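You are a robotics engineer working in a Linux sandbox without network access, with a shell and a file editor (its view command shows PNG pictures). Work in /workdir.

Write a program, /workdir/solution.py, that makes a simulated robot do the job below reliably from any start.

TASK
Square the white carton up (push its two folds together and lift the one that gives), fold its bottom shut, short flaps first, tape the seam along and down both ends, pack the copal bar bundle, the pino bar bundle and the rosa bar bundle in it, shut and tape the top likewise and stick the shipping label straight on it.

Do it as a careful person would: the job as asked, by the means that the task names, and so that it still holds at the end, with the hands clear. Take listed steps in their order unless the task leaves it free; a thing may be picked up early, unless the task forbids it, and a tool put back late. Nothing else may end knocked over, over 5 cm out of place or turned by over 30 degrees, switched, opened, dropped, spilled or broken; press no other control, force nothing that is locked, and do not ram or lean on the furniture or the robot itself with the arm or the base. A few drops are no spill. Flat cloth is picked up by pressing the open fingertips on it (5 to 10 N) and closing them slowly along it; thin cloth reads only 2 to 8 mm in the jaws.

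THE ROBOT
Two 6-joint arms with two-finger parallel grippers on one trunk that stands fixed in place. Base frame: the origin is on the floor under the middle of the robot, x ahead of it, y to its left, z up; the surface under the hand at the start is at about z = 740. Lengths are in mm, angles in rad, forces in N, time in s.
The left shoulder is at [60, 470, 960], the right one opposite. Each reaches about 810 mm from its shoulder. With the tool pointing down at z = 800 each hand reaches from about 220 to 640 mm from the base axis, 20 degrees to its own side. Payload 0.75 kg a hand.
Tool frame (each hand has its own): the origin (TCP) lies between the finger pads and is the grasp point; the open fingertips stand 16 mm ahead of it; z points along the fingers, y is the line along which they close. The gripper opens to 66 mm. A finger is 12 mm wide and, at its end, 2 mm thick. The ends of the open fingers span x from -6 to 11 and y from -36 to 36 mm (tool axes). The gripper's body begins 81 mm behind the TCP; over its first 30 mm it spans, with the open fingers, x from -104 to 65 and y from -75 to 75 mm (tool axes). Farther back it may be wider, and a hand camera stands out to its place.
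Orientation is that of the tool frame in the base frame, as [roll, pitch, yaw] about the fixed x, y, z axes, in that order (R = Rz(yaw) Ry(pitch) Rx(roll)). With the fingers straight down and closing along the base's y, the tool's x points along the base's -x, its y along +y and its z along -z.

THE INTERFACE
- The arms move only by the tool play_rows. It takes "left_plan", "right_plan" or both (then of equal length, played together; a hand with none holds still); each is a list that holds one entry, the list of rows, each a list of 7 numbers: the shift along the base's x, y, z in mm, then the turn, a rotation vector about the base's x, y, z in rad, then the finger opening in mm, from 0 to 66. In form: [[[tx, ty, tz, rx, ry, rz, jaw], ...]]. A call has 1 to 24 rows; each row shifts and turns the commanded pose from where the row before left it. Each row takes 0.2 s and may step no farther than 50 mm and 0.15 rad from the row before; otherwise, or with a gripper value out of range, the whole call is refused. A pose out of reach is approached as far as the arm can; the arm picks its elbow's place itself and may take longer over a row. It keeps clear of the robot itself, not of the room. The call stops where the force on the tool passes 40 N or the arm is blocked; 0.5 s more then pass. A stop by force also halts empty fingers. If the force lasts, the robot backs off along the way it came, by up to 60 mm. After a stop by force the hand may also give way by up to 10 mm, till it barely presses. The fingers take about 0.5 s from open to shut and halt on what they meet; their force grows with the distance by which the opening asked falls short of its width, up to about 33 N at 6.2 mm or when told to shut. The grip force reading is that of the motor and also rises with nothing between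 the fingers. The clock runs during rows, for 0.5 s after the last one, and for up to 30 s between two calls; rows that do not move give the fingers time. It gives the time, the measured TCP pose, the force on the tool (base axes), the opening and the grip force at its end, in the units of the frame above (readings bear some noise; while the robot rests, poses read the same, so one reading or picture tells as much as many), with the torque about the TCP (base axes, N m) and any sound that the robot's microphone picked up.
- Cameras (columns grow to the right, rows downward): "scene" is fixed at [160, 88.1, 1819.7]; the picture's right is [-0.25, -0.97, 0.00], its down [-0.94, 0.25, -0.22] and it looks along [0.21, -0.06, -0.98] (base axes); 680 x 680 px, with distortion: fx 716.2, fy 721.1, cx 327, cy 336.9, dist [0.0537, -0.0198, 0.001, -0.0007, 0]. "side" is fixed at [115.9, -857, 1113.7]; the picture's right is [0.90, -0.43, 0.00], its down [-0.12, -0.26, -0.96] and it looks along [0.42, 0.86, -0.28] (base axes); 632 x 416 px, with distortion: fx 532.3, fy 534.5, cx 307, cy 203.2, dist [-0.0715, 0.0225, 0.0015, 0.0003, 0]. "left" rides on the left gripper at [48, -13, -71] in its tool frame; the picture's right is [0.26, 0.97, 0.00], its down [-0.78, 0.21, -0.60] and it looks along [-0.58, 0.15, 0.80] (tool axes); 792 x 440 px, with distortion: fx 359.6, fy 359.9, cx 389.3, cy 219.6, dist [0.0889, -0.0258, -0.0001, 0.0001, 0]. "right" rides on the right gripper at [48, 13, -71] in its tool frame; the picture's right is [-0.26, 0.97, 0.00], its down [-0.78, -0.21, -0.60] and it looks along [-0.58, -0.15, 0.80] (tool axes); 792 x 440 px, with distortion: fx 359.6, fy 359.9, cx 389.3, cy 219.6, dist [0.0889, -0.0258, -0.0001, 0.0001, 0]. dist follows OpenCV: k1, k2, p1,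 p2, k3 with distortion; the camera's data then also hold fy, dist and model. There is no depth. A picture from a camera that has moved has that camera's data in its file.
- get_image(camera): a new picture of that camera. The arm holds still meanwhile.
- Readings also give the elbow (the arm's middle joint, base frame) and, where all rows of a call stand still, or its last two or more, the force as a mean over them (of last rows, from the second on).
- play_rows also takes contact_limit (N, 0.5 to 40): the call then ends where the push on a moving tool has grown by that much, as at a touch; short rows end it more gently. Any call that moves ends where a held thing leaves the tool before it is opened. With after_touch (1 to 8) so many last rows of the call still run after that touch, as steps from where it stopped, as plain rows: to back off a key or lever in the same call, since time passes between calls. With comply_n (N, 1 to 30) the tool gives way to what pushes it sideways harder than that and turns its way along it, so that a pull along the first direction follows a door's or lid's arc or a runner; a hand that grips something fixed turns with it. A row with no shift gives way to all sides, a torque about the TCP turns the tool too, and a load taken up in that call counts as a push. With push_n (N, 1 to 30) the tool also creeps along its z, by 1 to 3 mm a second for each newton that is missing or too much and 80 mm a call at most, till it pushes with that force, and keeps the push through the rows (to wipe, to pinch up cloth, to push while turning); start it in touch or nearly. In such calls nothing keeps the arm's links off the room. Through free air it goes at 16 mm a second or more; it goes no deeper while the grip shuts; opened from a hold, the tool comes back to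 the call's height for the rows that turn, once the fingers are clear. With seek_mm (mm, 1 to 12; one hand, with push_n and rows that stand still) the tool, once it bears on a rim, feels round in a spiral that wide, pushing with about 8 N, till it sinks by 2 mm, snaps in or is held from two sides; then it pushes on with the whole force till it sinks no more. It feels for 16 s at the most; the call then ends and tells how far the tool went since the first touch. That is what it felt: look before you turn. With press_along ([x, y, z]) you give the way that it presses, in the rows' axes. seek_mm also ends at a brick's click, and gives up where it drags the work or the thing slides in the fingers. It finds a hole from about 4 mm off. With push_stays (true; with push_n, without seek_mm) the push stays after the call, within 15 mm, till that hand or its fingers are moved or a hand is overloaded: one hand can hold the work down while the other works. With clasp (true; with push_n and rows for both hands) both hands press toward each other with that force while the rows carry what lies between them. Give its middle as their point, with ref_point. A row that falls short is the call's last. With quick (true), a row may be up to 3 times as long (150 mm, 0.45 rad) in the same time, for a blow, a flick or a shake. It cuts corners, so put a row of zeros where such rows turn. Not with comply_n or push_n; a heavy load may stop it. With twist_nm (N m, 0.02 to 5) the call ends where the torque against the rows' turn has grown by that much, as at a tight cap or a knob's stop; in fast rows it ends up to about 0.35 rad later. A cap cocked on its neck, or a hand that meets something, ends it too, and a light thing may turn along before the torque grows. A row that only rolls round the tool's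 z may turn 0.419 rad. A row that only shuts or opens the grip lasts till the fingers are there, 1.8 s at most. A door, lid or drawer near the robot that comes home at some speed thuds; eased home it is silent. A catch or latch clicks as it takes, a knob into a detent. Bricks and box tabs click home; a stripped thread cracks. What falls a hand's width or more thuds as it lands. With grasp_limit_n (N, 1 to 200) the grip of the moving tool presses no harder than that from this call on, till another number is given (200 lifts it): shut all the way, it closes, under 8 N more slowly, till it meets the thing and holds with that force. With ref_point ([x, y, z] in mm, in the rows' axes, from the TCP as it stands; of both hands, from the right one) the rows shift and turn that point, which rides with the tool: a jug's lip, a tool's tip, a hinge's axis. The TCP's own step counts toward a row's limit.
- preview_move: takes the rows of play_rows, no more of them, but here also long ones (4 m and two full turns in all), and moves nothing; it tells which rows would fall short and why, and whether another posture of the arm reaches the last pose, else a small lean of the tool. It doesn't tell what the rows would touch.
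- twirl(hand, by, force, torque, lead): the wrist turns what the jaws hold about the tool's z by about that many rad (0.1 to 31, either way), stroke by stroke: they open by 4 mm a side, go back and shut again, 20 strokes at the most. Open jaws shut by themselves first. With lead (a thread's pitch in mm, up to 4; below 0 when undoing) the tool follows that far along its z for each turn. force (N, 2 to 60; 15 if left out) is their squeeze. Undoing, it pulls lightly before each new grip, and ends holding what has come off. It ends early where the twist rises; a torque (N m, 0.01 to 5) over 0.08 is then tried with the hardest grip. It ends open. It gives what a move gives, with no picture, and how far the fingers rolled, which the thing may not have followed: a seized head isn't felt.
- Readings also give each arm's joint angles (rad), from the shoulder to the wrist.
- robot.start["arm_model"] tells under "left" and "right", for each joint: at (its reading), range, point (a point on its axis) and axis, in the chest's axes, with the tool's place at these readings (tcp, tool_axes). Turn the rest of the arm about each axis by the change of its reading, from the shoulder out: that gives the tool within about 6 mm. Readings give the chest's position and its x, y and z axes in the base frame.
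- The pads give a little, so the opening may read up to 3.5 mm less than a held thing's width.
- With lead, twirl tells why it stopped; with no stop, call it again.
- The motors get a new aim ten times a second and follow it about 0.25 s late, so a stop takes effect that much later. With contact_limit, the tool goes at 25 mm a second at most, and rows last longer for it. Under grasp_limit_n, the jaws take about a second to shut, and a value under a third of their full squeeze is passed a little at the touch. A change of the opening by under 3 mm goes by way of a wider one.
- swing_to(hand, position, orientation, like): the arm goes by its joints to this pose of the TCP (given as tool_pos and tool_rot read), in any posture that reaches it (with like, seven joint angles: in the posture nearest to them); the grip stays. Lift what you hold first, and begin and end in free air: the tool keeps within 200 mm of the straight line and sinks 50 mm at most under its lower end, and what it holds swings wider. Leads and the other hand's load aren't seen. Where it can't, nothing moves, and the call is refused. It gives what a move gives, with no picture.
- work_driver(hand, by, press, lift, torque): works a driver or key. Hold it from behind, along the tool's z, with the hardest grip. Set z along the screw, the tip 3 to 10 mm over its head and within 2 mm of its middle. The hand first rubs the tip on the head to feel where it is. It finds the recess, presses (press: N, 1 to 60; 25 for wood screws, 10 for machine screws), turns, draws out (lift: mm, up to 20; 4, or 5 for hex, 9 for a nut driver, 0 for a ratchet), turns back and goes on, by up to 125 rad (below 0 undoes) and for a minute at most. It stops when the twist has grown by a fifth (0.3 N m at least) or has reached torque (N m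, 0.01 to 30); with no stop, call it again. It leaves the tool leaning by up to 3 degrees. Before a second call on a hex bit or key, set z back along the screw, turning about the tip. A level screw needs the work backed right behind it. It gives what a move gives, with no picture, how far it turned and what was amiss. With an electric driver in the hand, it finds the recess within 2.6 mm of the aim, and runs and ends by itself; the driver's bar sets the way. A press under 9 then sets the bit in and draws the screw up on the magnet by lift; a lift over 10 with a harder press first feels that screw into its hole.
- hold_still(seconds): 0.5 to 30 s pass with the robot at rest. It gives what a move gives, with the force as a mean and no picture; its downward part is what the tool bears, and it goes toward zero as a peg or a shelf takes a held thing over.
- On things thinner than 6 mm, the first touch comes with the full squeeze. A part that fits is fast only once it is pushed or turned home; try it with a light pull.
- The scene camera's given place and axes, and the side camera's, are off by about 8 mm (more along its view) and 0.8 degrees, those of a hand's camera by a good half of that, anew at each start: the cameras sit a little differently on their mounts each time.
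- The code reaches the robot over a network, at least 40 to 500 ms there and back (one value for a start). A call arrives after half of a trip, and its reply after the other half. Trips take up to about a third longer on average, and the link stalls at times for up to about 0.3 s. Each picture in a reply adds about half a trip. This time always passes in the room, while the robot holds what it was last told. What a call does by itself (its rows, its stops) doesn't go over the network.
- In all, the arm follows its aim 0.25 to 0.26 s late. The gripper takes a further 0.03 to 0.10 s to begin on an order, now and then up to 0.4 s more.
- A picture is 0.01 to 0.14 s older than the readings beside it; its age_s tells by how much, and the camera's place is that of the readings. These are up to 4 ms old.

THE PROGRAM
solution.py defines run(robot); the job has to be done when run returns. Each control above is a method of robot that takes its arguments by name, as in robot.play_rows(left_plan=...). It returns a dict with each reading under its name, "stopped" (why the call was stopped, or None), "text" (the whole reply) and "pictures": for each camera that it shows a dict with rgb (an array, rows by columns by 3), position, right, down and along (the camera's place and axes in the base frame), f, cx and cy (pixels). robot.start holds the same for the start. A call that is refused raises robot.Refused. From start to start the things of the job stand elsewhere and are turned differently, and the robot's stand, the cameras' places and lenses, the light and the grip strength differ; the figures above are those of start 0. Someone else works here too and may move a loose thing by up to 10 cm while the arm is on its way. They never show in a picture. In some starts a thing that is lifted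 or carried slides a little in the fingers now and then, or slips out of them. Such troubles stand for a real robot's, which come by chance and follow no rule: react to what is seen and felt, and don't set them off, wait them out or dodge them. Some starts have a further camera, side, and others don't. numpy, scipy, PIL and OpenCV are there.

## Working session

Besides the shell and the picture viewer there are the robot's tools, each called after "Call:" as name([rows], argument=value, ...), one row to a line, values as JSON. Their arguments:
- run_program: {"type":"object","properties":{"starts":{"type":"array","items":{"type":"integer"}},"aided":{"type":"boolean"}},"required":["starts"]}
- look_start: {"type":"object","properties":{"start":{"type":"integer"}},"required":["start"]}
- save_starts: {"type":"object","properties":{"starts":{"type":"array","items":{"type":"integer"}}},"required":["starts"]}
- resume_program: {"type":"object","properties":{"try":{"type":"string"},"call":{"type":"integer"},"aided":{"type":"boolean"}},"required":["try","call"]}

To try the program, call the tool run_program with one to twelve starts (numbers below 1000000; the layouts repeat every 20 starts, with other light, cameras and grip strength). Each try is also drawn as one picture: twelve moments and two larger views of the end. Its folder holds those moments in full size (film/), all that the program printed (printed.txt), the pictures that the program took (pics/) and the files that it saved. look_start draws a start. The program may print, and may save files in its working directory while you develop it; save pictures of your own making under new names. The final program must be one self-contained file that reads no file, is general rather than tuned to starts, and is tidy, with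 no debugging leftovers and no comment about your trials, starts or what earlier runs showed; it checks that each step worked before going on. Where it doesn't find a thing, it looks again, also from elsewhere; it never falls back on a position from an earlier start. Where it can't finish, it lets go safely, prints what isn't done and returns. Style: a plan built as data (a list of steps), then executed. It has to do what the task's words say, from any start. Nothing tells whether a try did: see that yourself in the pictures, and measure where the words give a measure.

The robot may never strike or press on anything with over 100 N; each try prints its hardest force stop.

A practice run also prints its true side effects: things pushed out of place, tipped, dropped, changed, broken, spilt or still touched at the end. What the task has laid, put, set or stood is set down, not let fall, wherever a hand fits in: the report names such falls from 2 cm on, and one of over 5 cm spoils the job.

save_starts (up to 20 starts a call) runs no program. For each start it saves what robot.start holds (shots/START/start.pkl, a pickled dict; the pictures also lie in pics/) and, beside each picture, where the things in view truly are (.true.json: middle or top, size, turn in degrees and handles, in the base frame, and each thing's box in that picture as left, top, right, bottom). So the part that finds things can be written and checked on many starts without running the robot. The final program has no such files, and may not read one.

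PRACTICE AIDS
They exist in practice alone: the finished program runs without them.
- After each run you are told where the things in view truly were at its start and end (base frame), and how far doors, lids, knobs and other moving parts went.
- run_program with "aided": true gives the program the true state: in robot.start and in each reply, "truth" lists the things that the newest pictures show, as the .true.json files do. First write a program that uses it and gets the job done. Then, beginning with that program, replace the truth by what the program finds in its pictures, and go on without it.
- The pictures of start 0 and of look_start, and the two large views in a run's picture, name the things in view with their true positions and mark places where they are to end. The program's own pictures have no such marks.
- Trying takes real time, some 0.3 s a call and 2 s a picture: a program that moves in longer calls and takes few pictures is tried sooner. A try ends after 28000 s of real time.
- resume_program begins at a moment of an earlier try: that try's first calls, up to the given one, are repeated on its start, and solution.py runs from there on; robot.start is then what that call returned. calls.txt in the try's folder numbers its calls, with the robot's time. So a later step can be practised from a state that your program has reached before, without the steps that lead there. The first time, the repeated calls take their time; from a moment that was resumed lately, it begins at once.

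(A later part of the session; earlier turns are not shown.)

```bash
cd /workdir/dev; cat src/30_rig.py src/35_room.py src/50_start.py harness.py
```

```text
# ---------------------------------------------------------------- the robot

NO_PUSH = np.zeros(3)


class Way:
    """A waypoint of one hand: the TCP at p, or the fingertips at tip, or a shift by.

    Turn and jaw stay as they are if left out; the push ends unless it is given again.
    """

    def __init__(self, p=None, R=None, jaw=None, tip=None, by=None, push=NO_PUSH, rows=1):
        self.p, self.R, self.jaw, self.tip, self.by = p, R, jaw, tip, by
        self.push, self.rows = push, rows

    def after(self, p, R, jaw, push):
        R = R if self.R is None else self.R
        if self.p is not None:
            p = self.p
        if self.tip is not None:
            p = self.tip - TIP * R[:, 2]
        if self.by is not None:
            p = p + self.by
        return p, R, jaw if self.jaw is None else self.jaw, push if self.push is None else self.push


def stay(rows=1, jaw=None):
    return Way(jaw=jaw, push=None, rows=rows)


class Rig:
    """The robot, moved and read in true coordinates."""

    def __init__(self, robot):
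        self.robot = robot
        self.left, self.right = self.arms = Arm("left", 1), Arm("right", -1)
        self.fixed_cameras = [c for c in ("scene", "side") if c in robot.start["pictures"]]
        self.camera_errors = {}
        self.take(robot.start)
        self.rest_here()

    def take(self, reply):
        for arm in self.arms:
            R = Rotation.from_euler("xyz", reply[arm.name + "_tool_rot"]).as_matrix()
            arm.read = arm.ik(vec(reply[arm.name + "_tool_pos"]), R)
            arm.width = reply[arm.name + "_gripper_width"]
            arm.force = vec(reply[arm.name + "_wrist_force"])

    def rest_here(self):
        for arm in self.arms:
            arm.aim, arm.goal, arm.push = arm.fk(arm.read), arm.pose, NO_PUSH

    def call(self, control, **arguments):
        reply = getattr(self.robot, control)(**arguments)
        self.take(reply)
        return reply

    def look(self, camera):
        picture = self.robot.get_image(camera=camera)["pictures"][camera]
        view = View(camera, picture, getattr(self, camera, None))
        return view.correct(self.camera_errors.get(camera, np.zeros(6)))

    def swing(self, arm, p, R):
        """Go to a pose by an absolute command, which also makes the aim known."""
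        arm.aim = arm.aim_for(p, R, NO_PUSH)
        self.call("swing_to", hand=arm.name, position=arm.aim[0].tolist(),
                  orientation=Rotation.from_matrix(arm.aim[1]).as_euler("xyz").tolist(),
                  like=np.insert(arm.ik(*arm.aim), 2, 0).tolist())

    def play(self, paths, **options):
        """Follow {arm: [(p, R, jaw, push), ...]}, one entry a row."""
        for arm, path in paths.items():
            if min(arm.slack(*station[:2]) for station in path) < min(0, arm.slack(*arm.goal) - 1):
                raise Trouble(f"the {arm.name} hand cannot reach there")
        rows = []
        for stations in zip(*paths.values()):
            steps = []
            for arm, (p, R, jaw, push) in zip(paths, stations):
                old, arm.aim, arm.jaw = arm.aim, arm.aim_for(p, R, push), jaw
                steps.append(np.r_[arm.aim[0] - old[0], rotvec(arm.aim[1] @ old[1].T), jaw])
            steps = vec(steps)
            parts = int(max(norm(steps[:, :3]).max() / 49, norm(steps[:, 3:6]).max() / 0.148)) + 1
            steps[:, :6] /= parts
            rows += [steps] * parts
        for first in range(0, len(rows), 24):
            plans = {arm.name + "_plan": [vec(rows[first:first + 24])[:, k].tolist()]
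                     for k, arm in enumerate(paths)}
            reply = self.call("play_rows", **plans, **options)
            if reply["stopped"] or any("out of reach" in key for key in reply):
                self.rest_here()
                raise Trouble(f"a move was cut short ({reply['stopped'] or 'out of reach'})")

    def go(self, ways, speed=150, **options):
        """Move through {arm: [Way, ...]} in straight lines, the hands in step (speed in mm/s)."""
        paths = {arm: [(*arm.goal, arm.jaw, arm.push)] for arm in ways}
        for leg in itertools.zip_longest(*ways.values(), fillvalue=stay()):
            ends = [(path[-1], way.after(*path[-1])) for path, way in zip(paths.values(), leg)]
            span = max(max(norm(b[0] - a[0]), 220 * norm(rotvec(b[1] @ a[1].T))) for a, b in ends)
            count = max(int(np.ceil(span / (0.2 * speed))), *(way.rows for way in leg))
            for path, (a, b) in zip(paths.values(), ends):
                path += [(a[0] + t * (b[0] - a[0]), spin(t * rotvec(b[1] @ a[1].T)) @ a[1],
                          b[2], a[3] + t * (b[3] - a[3])) for t in np.arange(1, count + 1) / count]
        self.play({arm: path[1:] for arm, path in paths.items()}, **options)

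    def travel(self, ways):
        """Move to {arm: Way} through free air, turning the joints evenly."""
        ends = {arm: way.after(*arm.goal, arm.jaw, NO_PUSH) for arm, way in ways.items()}
        joints = {arm: (arm.ik(*arm.goal), arm.ik(*end[:2])) for arm, end in ends.items()}
        count = int(max(norm((b - a) * [1.3, 1.3, 1, 0.8, 1, 0.8]) for a, b in joints.values()) / 0.13) + 2
        paths = {arm: [] for arm in ways}
        for arm, (a, b) in joints.items():
            for t in np.arange(1, count + 1) / count:
                p, R = arm.fk(a + t * (b - a))
                p[2] = max(p[2], arm.goal[0][2] + t * (ends[arm][0][2] - arm.goal[0][2]))
                paths[arm].append((p, R, *ends[arm][2:]))
        self.play(paths)

    def settle(self, *arms):
        """Trim away what the free hands still miss their goals by."""
        self.go({arm: [stay()] for arm in arms})
        for arm in arms:
            miss = arm.ik(*arm.goal) - arm.offsets - arm.read
            off = np.abs(miss) > 0.0015
            arm.trim += miss * off
            arm.lead = np.where(off, np.sign(miss), arm.lead)
        self.go({arm: [stay(2)] for arm in arms})

    def feel_down(self, arms, depth=9):
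        """Lower the hands bit by bit till they rest on something; give their tips' heights."""
        heights = {}
        for _ in range(int(depth / 1.5)):
            self.go({arm: [Way(by=-1.5 * Z)] for arm in arms if arm not in heights})
            for arm in arms:
                lag = arm.pose[0][2] - arm.goal[0][2]
                if arm.force[2] + 2 * lag > 12 and arm.force[2] > 4:
                    heights.setdefault(arm, arm.tip[2])
            if len(heights) == len(arms):
                break
        return [heights.get(arm, arm.tip[2]) for arm in arms]


# ---------------------------------------------------------------- room to move

class Block:
    """A cuboid: its middle, its axes and its half sizes."""

    def __init__(self, p, R, half):
        self.p, self.R, self.half = vec(p), R, vec(half)

    def distance(self, points):
        d = np.abs((points - self.p) @ self.R) - self.half
        return norm(np.maximum(d, 0)) + np.minimum(d.max(-1), 0)

    def points(self, count=2):
        """A grid of points that fills the block."""
        return self.p + vec(list(itertools.product(np.linspace(-1, 1, count), repeat=3))) * self.half @ self.R.T


BENCH = Block((500, 0, TABLE - 100), np.eye(3), (900, 1500, 100))
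STAND = Block((-115, 0, 733), np.eye(3), (300, 700, 100))
FINGER_BALLS = vec((3, 4, -8, 8), (6, 8, -28, 11), (9, 11, -50, 14), (10, 14, -72, 17))
HAND_BALLS = vec(*((0, y, -96, 15) for y in (-60, -35, 35, 60)),
                 *((x, y, -96, 15) for x in (-20, 20) for y in (-25, 0, 25)),
                 (48, 13, -83, 17), (48, -13, -83, 17), (-52, 0, -118, 22), (-84, 0, -108, 24),
                 (0, 0, -130, 32), (0, 0, -165, 28), (0, 0, -200, 32))


def balls(arm, p, R, jaw):
    """Centres and radii of spheres that stand for a hand, less its fingertips, and its forearm."""
    finger = FINGER_BALLS + [0, jaw / 2, 0, 0]
    hand = np.r_[finger, finger * [1, -1, 1, 1], HAND_BALLS]
    elbow, wrist = arm.chain(arm.ik(p, R))[0][2:4]
    return np.r_[p + hand[:, :3] @ R.T, np.linspace(elbow, wrist, 6)[:5]], np.r_[hand[:, 3], [30] * 5]


def room(ways, blocks=(), enough=-np.inf):
    """The least margin, in mm, by which {arm: [Way, ...]} stay in reach and clear of things."""
    states = {arm: (*arm.goal, arm.jaw, NO_PUSH) for arm in ways}
    joints, least = {}, np.inf
    for leg in itertools.zip_longest(*ways.values(), fillvalue=stay()):
        bodies = []
        for arm, way in zip(ways, leg):
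            p, R, jaw, _ = states[arm] = way.after(*states[arm])
            q = arm.ik(p, R)
            least = min(least, arm.slack(p, R), 60 * (1.3 - np.abs(q - joints.get(arm, q)).max()))
            if least < enough:
                return least
            joints[arm] = q
            centres, radii = balls(arm, p, R, jaw)
            bodies.append((centres, radii))
            least = min(least, *((b.distance(centres) - radii).min() for b in (BENCH, STAND, *blocks)))
        for (a, ra), (b, rb) in itertools.combinations(bodies, 2):
            least = min(least, (norm(a[:, None] - b) - ra[:, None] - rb).min())
    return least


def choose(what, margin, options, wanted=10):
    """The first of the options whose margin is as wanted, or else the one with the most."""
    best, most = None, -np.inf
    for option in options:
        found = margin(option, most)
        if found > most:
            best, most = option, found
        if most >= wanted:
            break
    if most < 0:
        raise Trouble(f"there is no room to {what}")
    return best


def mixes(*choices):
    """All combinations of the choices, those of early entries first."""
    picks = sorted(itertools.product(*(range(len(c)) for c in choices)), key=sum)
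    return [tuple(c[i] for c, i in zip(choices, pick)) for pick in picks]


# ---------------------------------------------------------------- steps

DOWN = frame(-Z, -X)
WORK_MIDDLE = vec(560, -110, 780)
SURVEY = ((460, 160, 1080, 30), (260, 320, 1000, -10), (260, 140, 1100, -170),
          (340, 240, 1020, -100), (450, 300, 950, -120), (280, 480, 960, -40))


def gaze(arm, p, target, roll):
    """The tool rotation at p that shows the target in the hand's camera, beside the fingers."""
    R = frame(target - p, -Z) @ turn(Z, roll * arm.side)
    return R @ frame(vec(-0.35, 0.09 * arm.side, 0.93), X).T


def parked(arm):
    return vec(320, 500 * arm.side, 1060), DOWN


def calibrate(job):
    """Look at the bench from several postures and find the errors of joints and cameras."""
    rig, views = job.rig, []
    for arm in rig.arms:
        rig.swing(arm, vec(380, 200 * arm.side - 40, 1060), DOWN)
    for x, y, z, roll in SURVEY:
        places = {arm: vec(x, y * arm.side - 40, z) for arm in rig.arms}
        rig.travel({arm: Way(p, gaze(arm, p, WORK_MIDDLE, roll), 66) for arm, p in places.items()})
        rig.call("hold_still", seconds=0.5)
        views += [rig.look(arm.name) for arm in rig.arms]
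    rig.travel({arm: Way(*parked(arm)) for arm in rig.arms})
    views += [rig.look(camera) for camera in rig.fixed_cameras]
    goals = [arm.ik(*arm.goal) - arm.offsets for arm in rig.arms]
    rig.camera_errors, miss = fit_errors(views, rig.arms)
    for arm, q in zip(rig.arms, goals):
        arm.goal = arm.fk(q + arm.offsets)
    if miss > 0.002:
        raise Trouble("the pictures do not agree")


# ================================================================ DEV HARNESS
import os, pickle, time, builtins, glob, traceback
np.set_printoptions(suppress=True,precision=1,linewidth=220)
T0=time.time()
def log(*a):
    if os.getcwd().startswith('/workdir/runs'):
        with open('out.txt','a') as f: builtins.print(*a,file=f)
    else: builtins.print(*a)
I=lambda v:np.round(v).astype(int)
SHIFT=vec(10.5,-4,0)
class Spy:
    def __init__(s,robot): s.r=robot; s.start=robot.start; s.Refused=robot.Refused; s.n=0; s.truth={}; s.time=s.start.get('time',0); s.note(s.start)
    def note(s,r):
        s.time=r.get('time',s.time)
        for t in r.get('truth',[]): s.truth[t['name'].replace('white carton ','')]=dict(t,n=s.n,**{k:(vec(t[k])+SHIFT).tolist() for k in('centre','handles','pivot','top') if k in t})
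    def __getattr__(s,k):
        def f(**a):
            r=getattr(s.r,k)(**a); s.n+=1; s.note(r); return r
        return f
class DevRig(Rig):
    verbose=False
    def call(s,control,**a):
        r=Rig.call(s,control,**a); s.reply=r
        if r.get('heard'): log('   heard',r['heard'])
        ext={k:v for k,v in r.items() if not k.startswith(('heard','left_','right_','chest','text','time','truth','pictures','stopped in','stops so')) and v and 'joints allow' not in k}
        if ext or s.verbose: s.say(control[:5],ext or '')
        with open('log.pkl','ab') as f: pickle.dump(dict(n=s.robot.n,time=r['time'],control=control,args=a,truth=dict(s.robot.truth),arms={x.name:dict(vars(x),trim=x.trim.copy(),torque=r[x.name+'_ft_torque']) for x in s.arms}),f)
        return r
    def look(s,c):
        v=Rig.look(s,c)
        with open('views.pkl','ab') as f: pickle.dump(dict(n=s.robot.n,name=c,p=v.p,R=v.R,K=v.K,dist=v.dist,truth=dict(s.robot.truth),arms={x.name:dict(vars(x)) for x in s.arms}),f)
        return v
    def say(s,tag,*x,arms=None):
        log(f"#{s.robot.n} {s.robot.time:.0f}s {tag}",*[f"| {a.name[0]} {I(a.tip)} e{I(a.pose[0]-a.goal[0])} r{I(np.degrees(rotvec(a.pose[1]@a.goal[1].T)))} F{I(a.force)} w{a.width:.0f}" for a in arms or s.arms],*x)
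    def thing(s,n):
        t=s.robot.truth.get(n)
        if t: log('   ',n,{k:t[k] for k in ('centre','yaw','tilt','foot_top_z','handles') if k in t},'' if t['n']==s.robot.n else 'OLD')
    def carton(s,*arms,tag=''):
        T=s.robot.truth; n=s.robot.n; o=f'#{n} {tag}'
        for a in arms: o+=f" {a.name[0]}{I(a.tip)} e{I(a.pose[0]-a.goal[0])} F{I(a.force)}"
        if 'white carton' not in T: return log(o)
        f=lambda e:' '.join(str(int(T[k+' '+e+' flap']['now'])) if T.get(k+' '+e+' flap',{}).get('n')==n else '-' for k in('left','right','front','back'))
        c,u,k=true_box(s); w=max((T[k] for k in('left wall','right wall') if k in T),key=lambda t:t['n'])['now']
        log(o,f"box{I(c)} y{yaw_of(u):.0f} k{np.degrees(np.arcsin(np.clip(k[2],-1,1))):.0f} wall {w:.0f} bot({f('bottom')}) top({f('top')})"); return w
def freeze(o):
    if isinstance(o,Arm): return ('ARM',o.name)
    if isinstance(o,View): return None
    if type(o).__name__ in globals() and hasattr(o,'__dict__') and not isinstance(o,np.ndarray): return ('OBJ',type(o).__name__,{k:freeze(v) for k,v in vars(o).items() if k!='rig'})
    if type(o) is dict: return {k:freeze(v) for k,v in o.items()}
    if type(o) is list: return [freeze(v) for v in o]
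    return o
def thaw(o,rig):
    if type(o) is tuple and len(o)>1 and isinstance(o[0],str):
        if o[0]=='ARM': return getattr(rig,o[1])
        if o[0]=='OBJ':
            c=globals()[o[1]]; x=c.__new__(c); x.__dict__.update(thaw(o[2],rig)); return x
    if type(o) is dict: return {k:thaw(v,rig) for k,v in o.items()}
    if type(o) is list: return [thaw(v,rig) for v in o]
    return o
def mark(job,name):
    rig=job.rig; sp=rig.robot
    pickle.dump(dict(n=sp.n,truth=sp.truth,arms=[vars(a) for a in rig.arms],rig=dict(fixed_cameras=rig.fixed_cameras,camera_errors=rig.camera_errors),job=freeze(job)),open(f'mark_{name}.pkl','wb'))
    log(f'== {name} call {sp.n} t={sp.time:.0f} real={time.time()-T0:.0f}')
def dev_job(robot):
    sp=Spy(robot)
    if not RESUME: return Job(DevRig(sp))
    m=pickle.load(open(RESUME,'rb')); rig=DevRig.__new__(DevRig); rig.robot=sp; rig.left,rig.right=rig.arms=Arm('left',1),Arm('right',-1)
    for a,d in zip(rig.arms,m['arms']): a.__dict__.update(d)
    rig.__dict__.update(m['rig']); sp.n=m['n']; sp.truth=m['truth']; job=Job(rig); job.__dict__.update(thaw(m['job'],rig).__dict__); return job
if 'Job' not in globals():
    class Job:
        def __init__(s,rig): s.rig=rig
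def run(robot):
    job=dev_job(robot)
    try: experiment(job,job.rig,job.rig.left,job.rig.right)
    except Exception as e: log('EXC',repr(e),[f'{f.name}:{f.line[:70]}' for f in traceback.extract_tb(e.__traceback__)[1:] if f.name not in('go','play')]); job.rig.say('FAIL'); job.rig.carton()
def readlog(run,name='log.pkl'):
    out=[]
    with open(glob.glob(f'/workdir/runs/{run}*/{name}')[0] if '_' not in run else f'/workdir/runs/{run}/{name}','rb') as f:
        while True:
            try: out.append(pickle.load(f))
            except EOFError: return out
```

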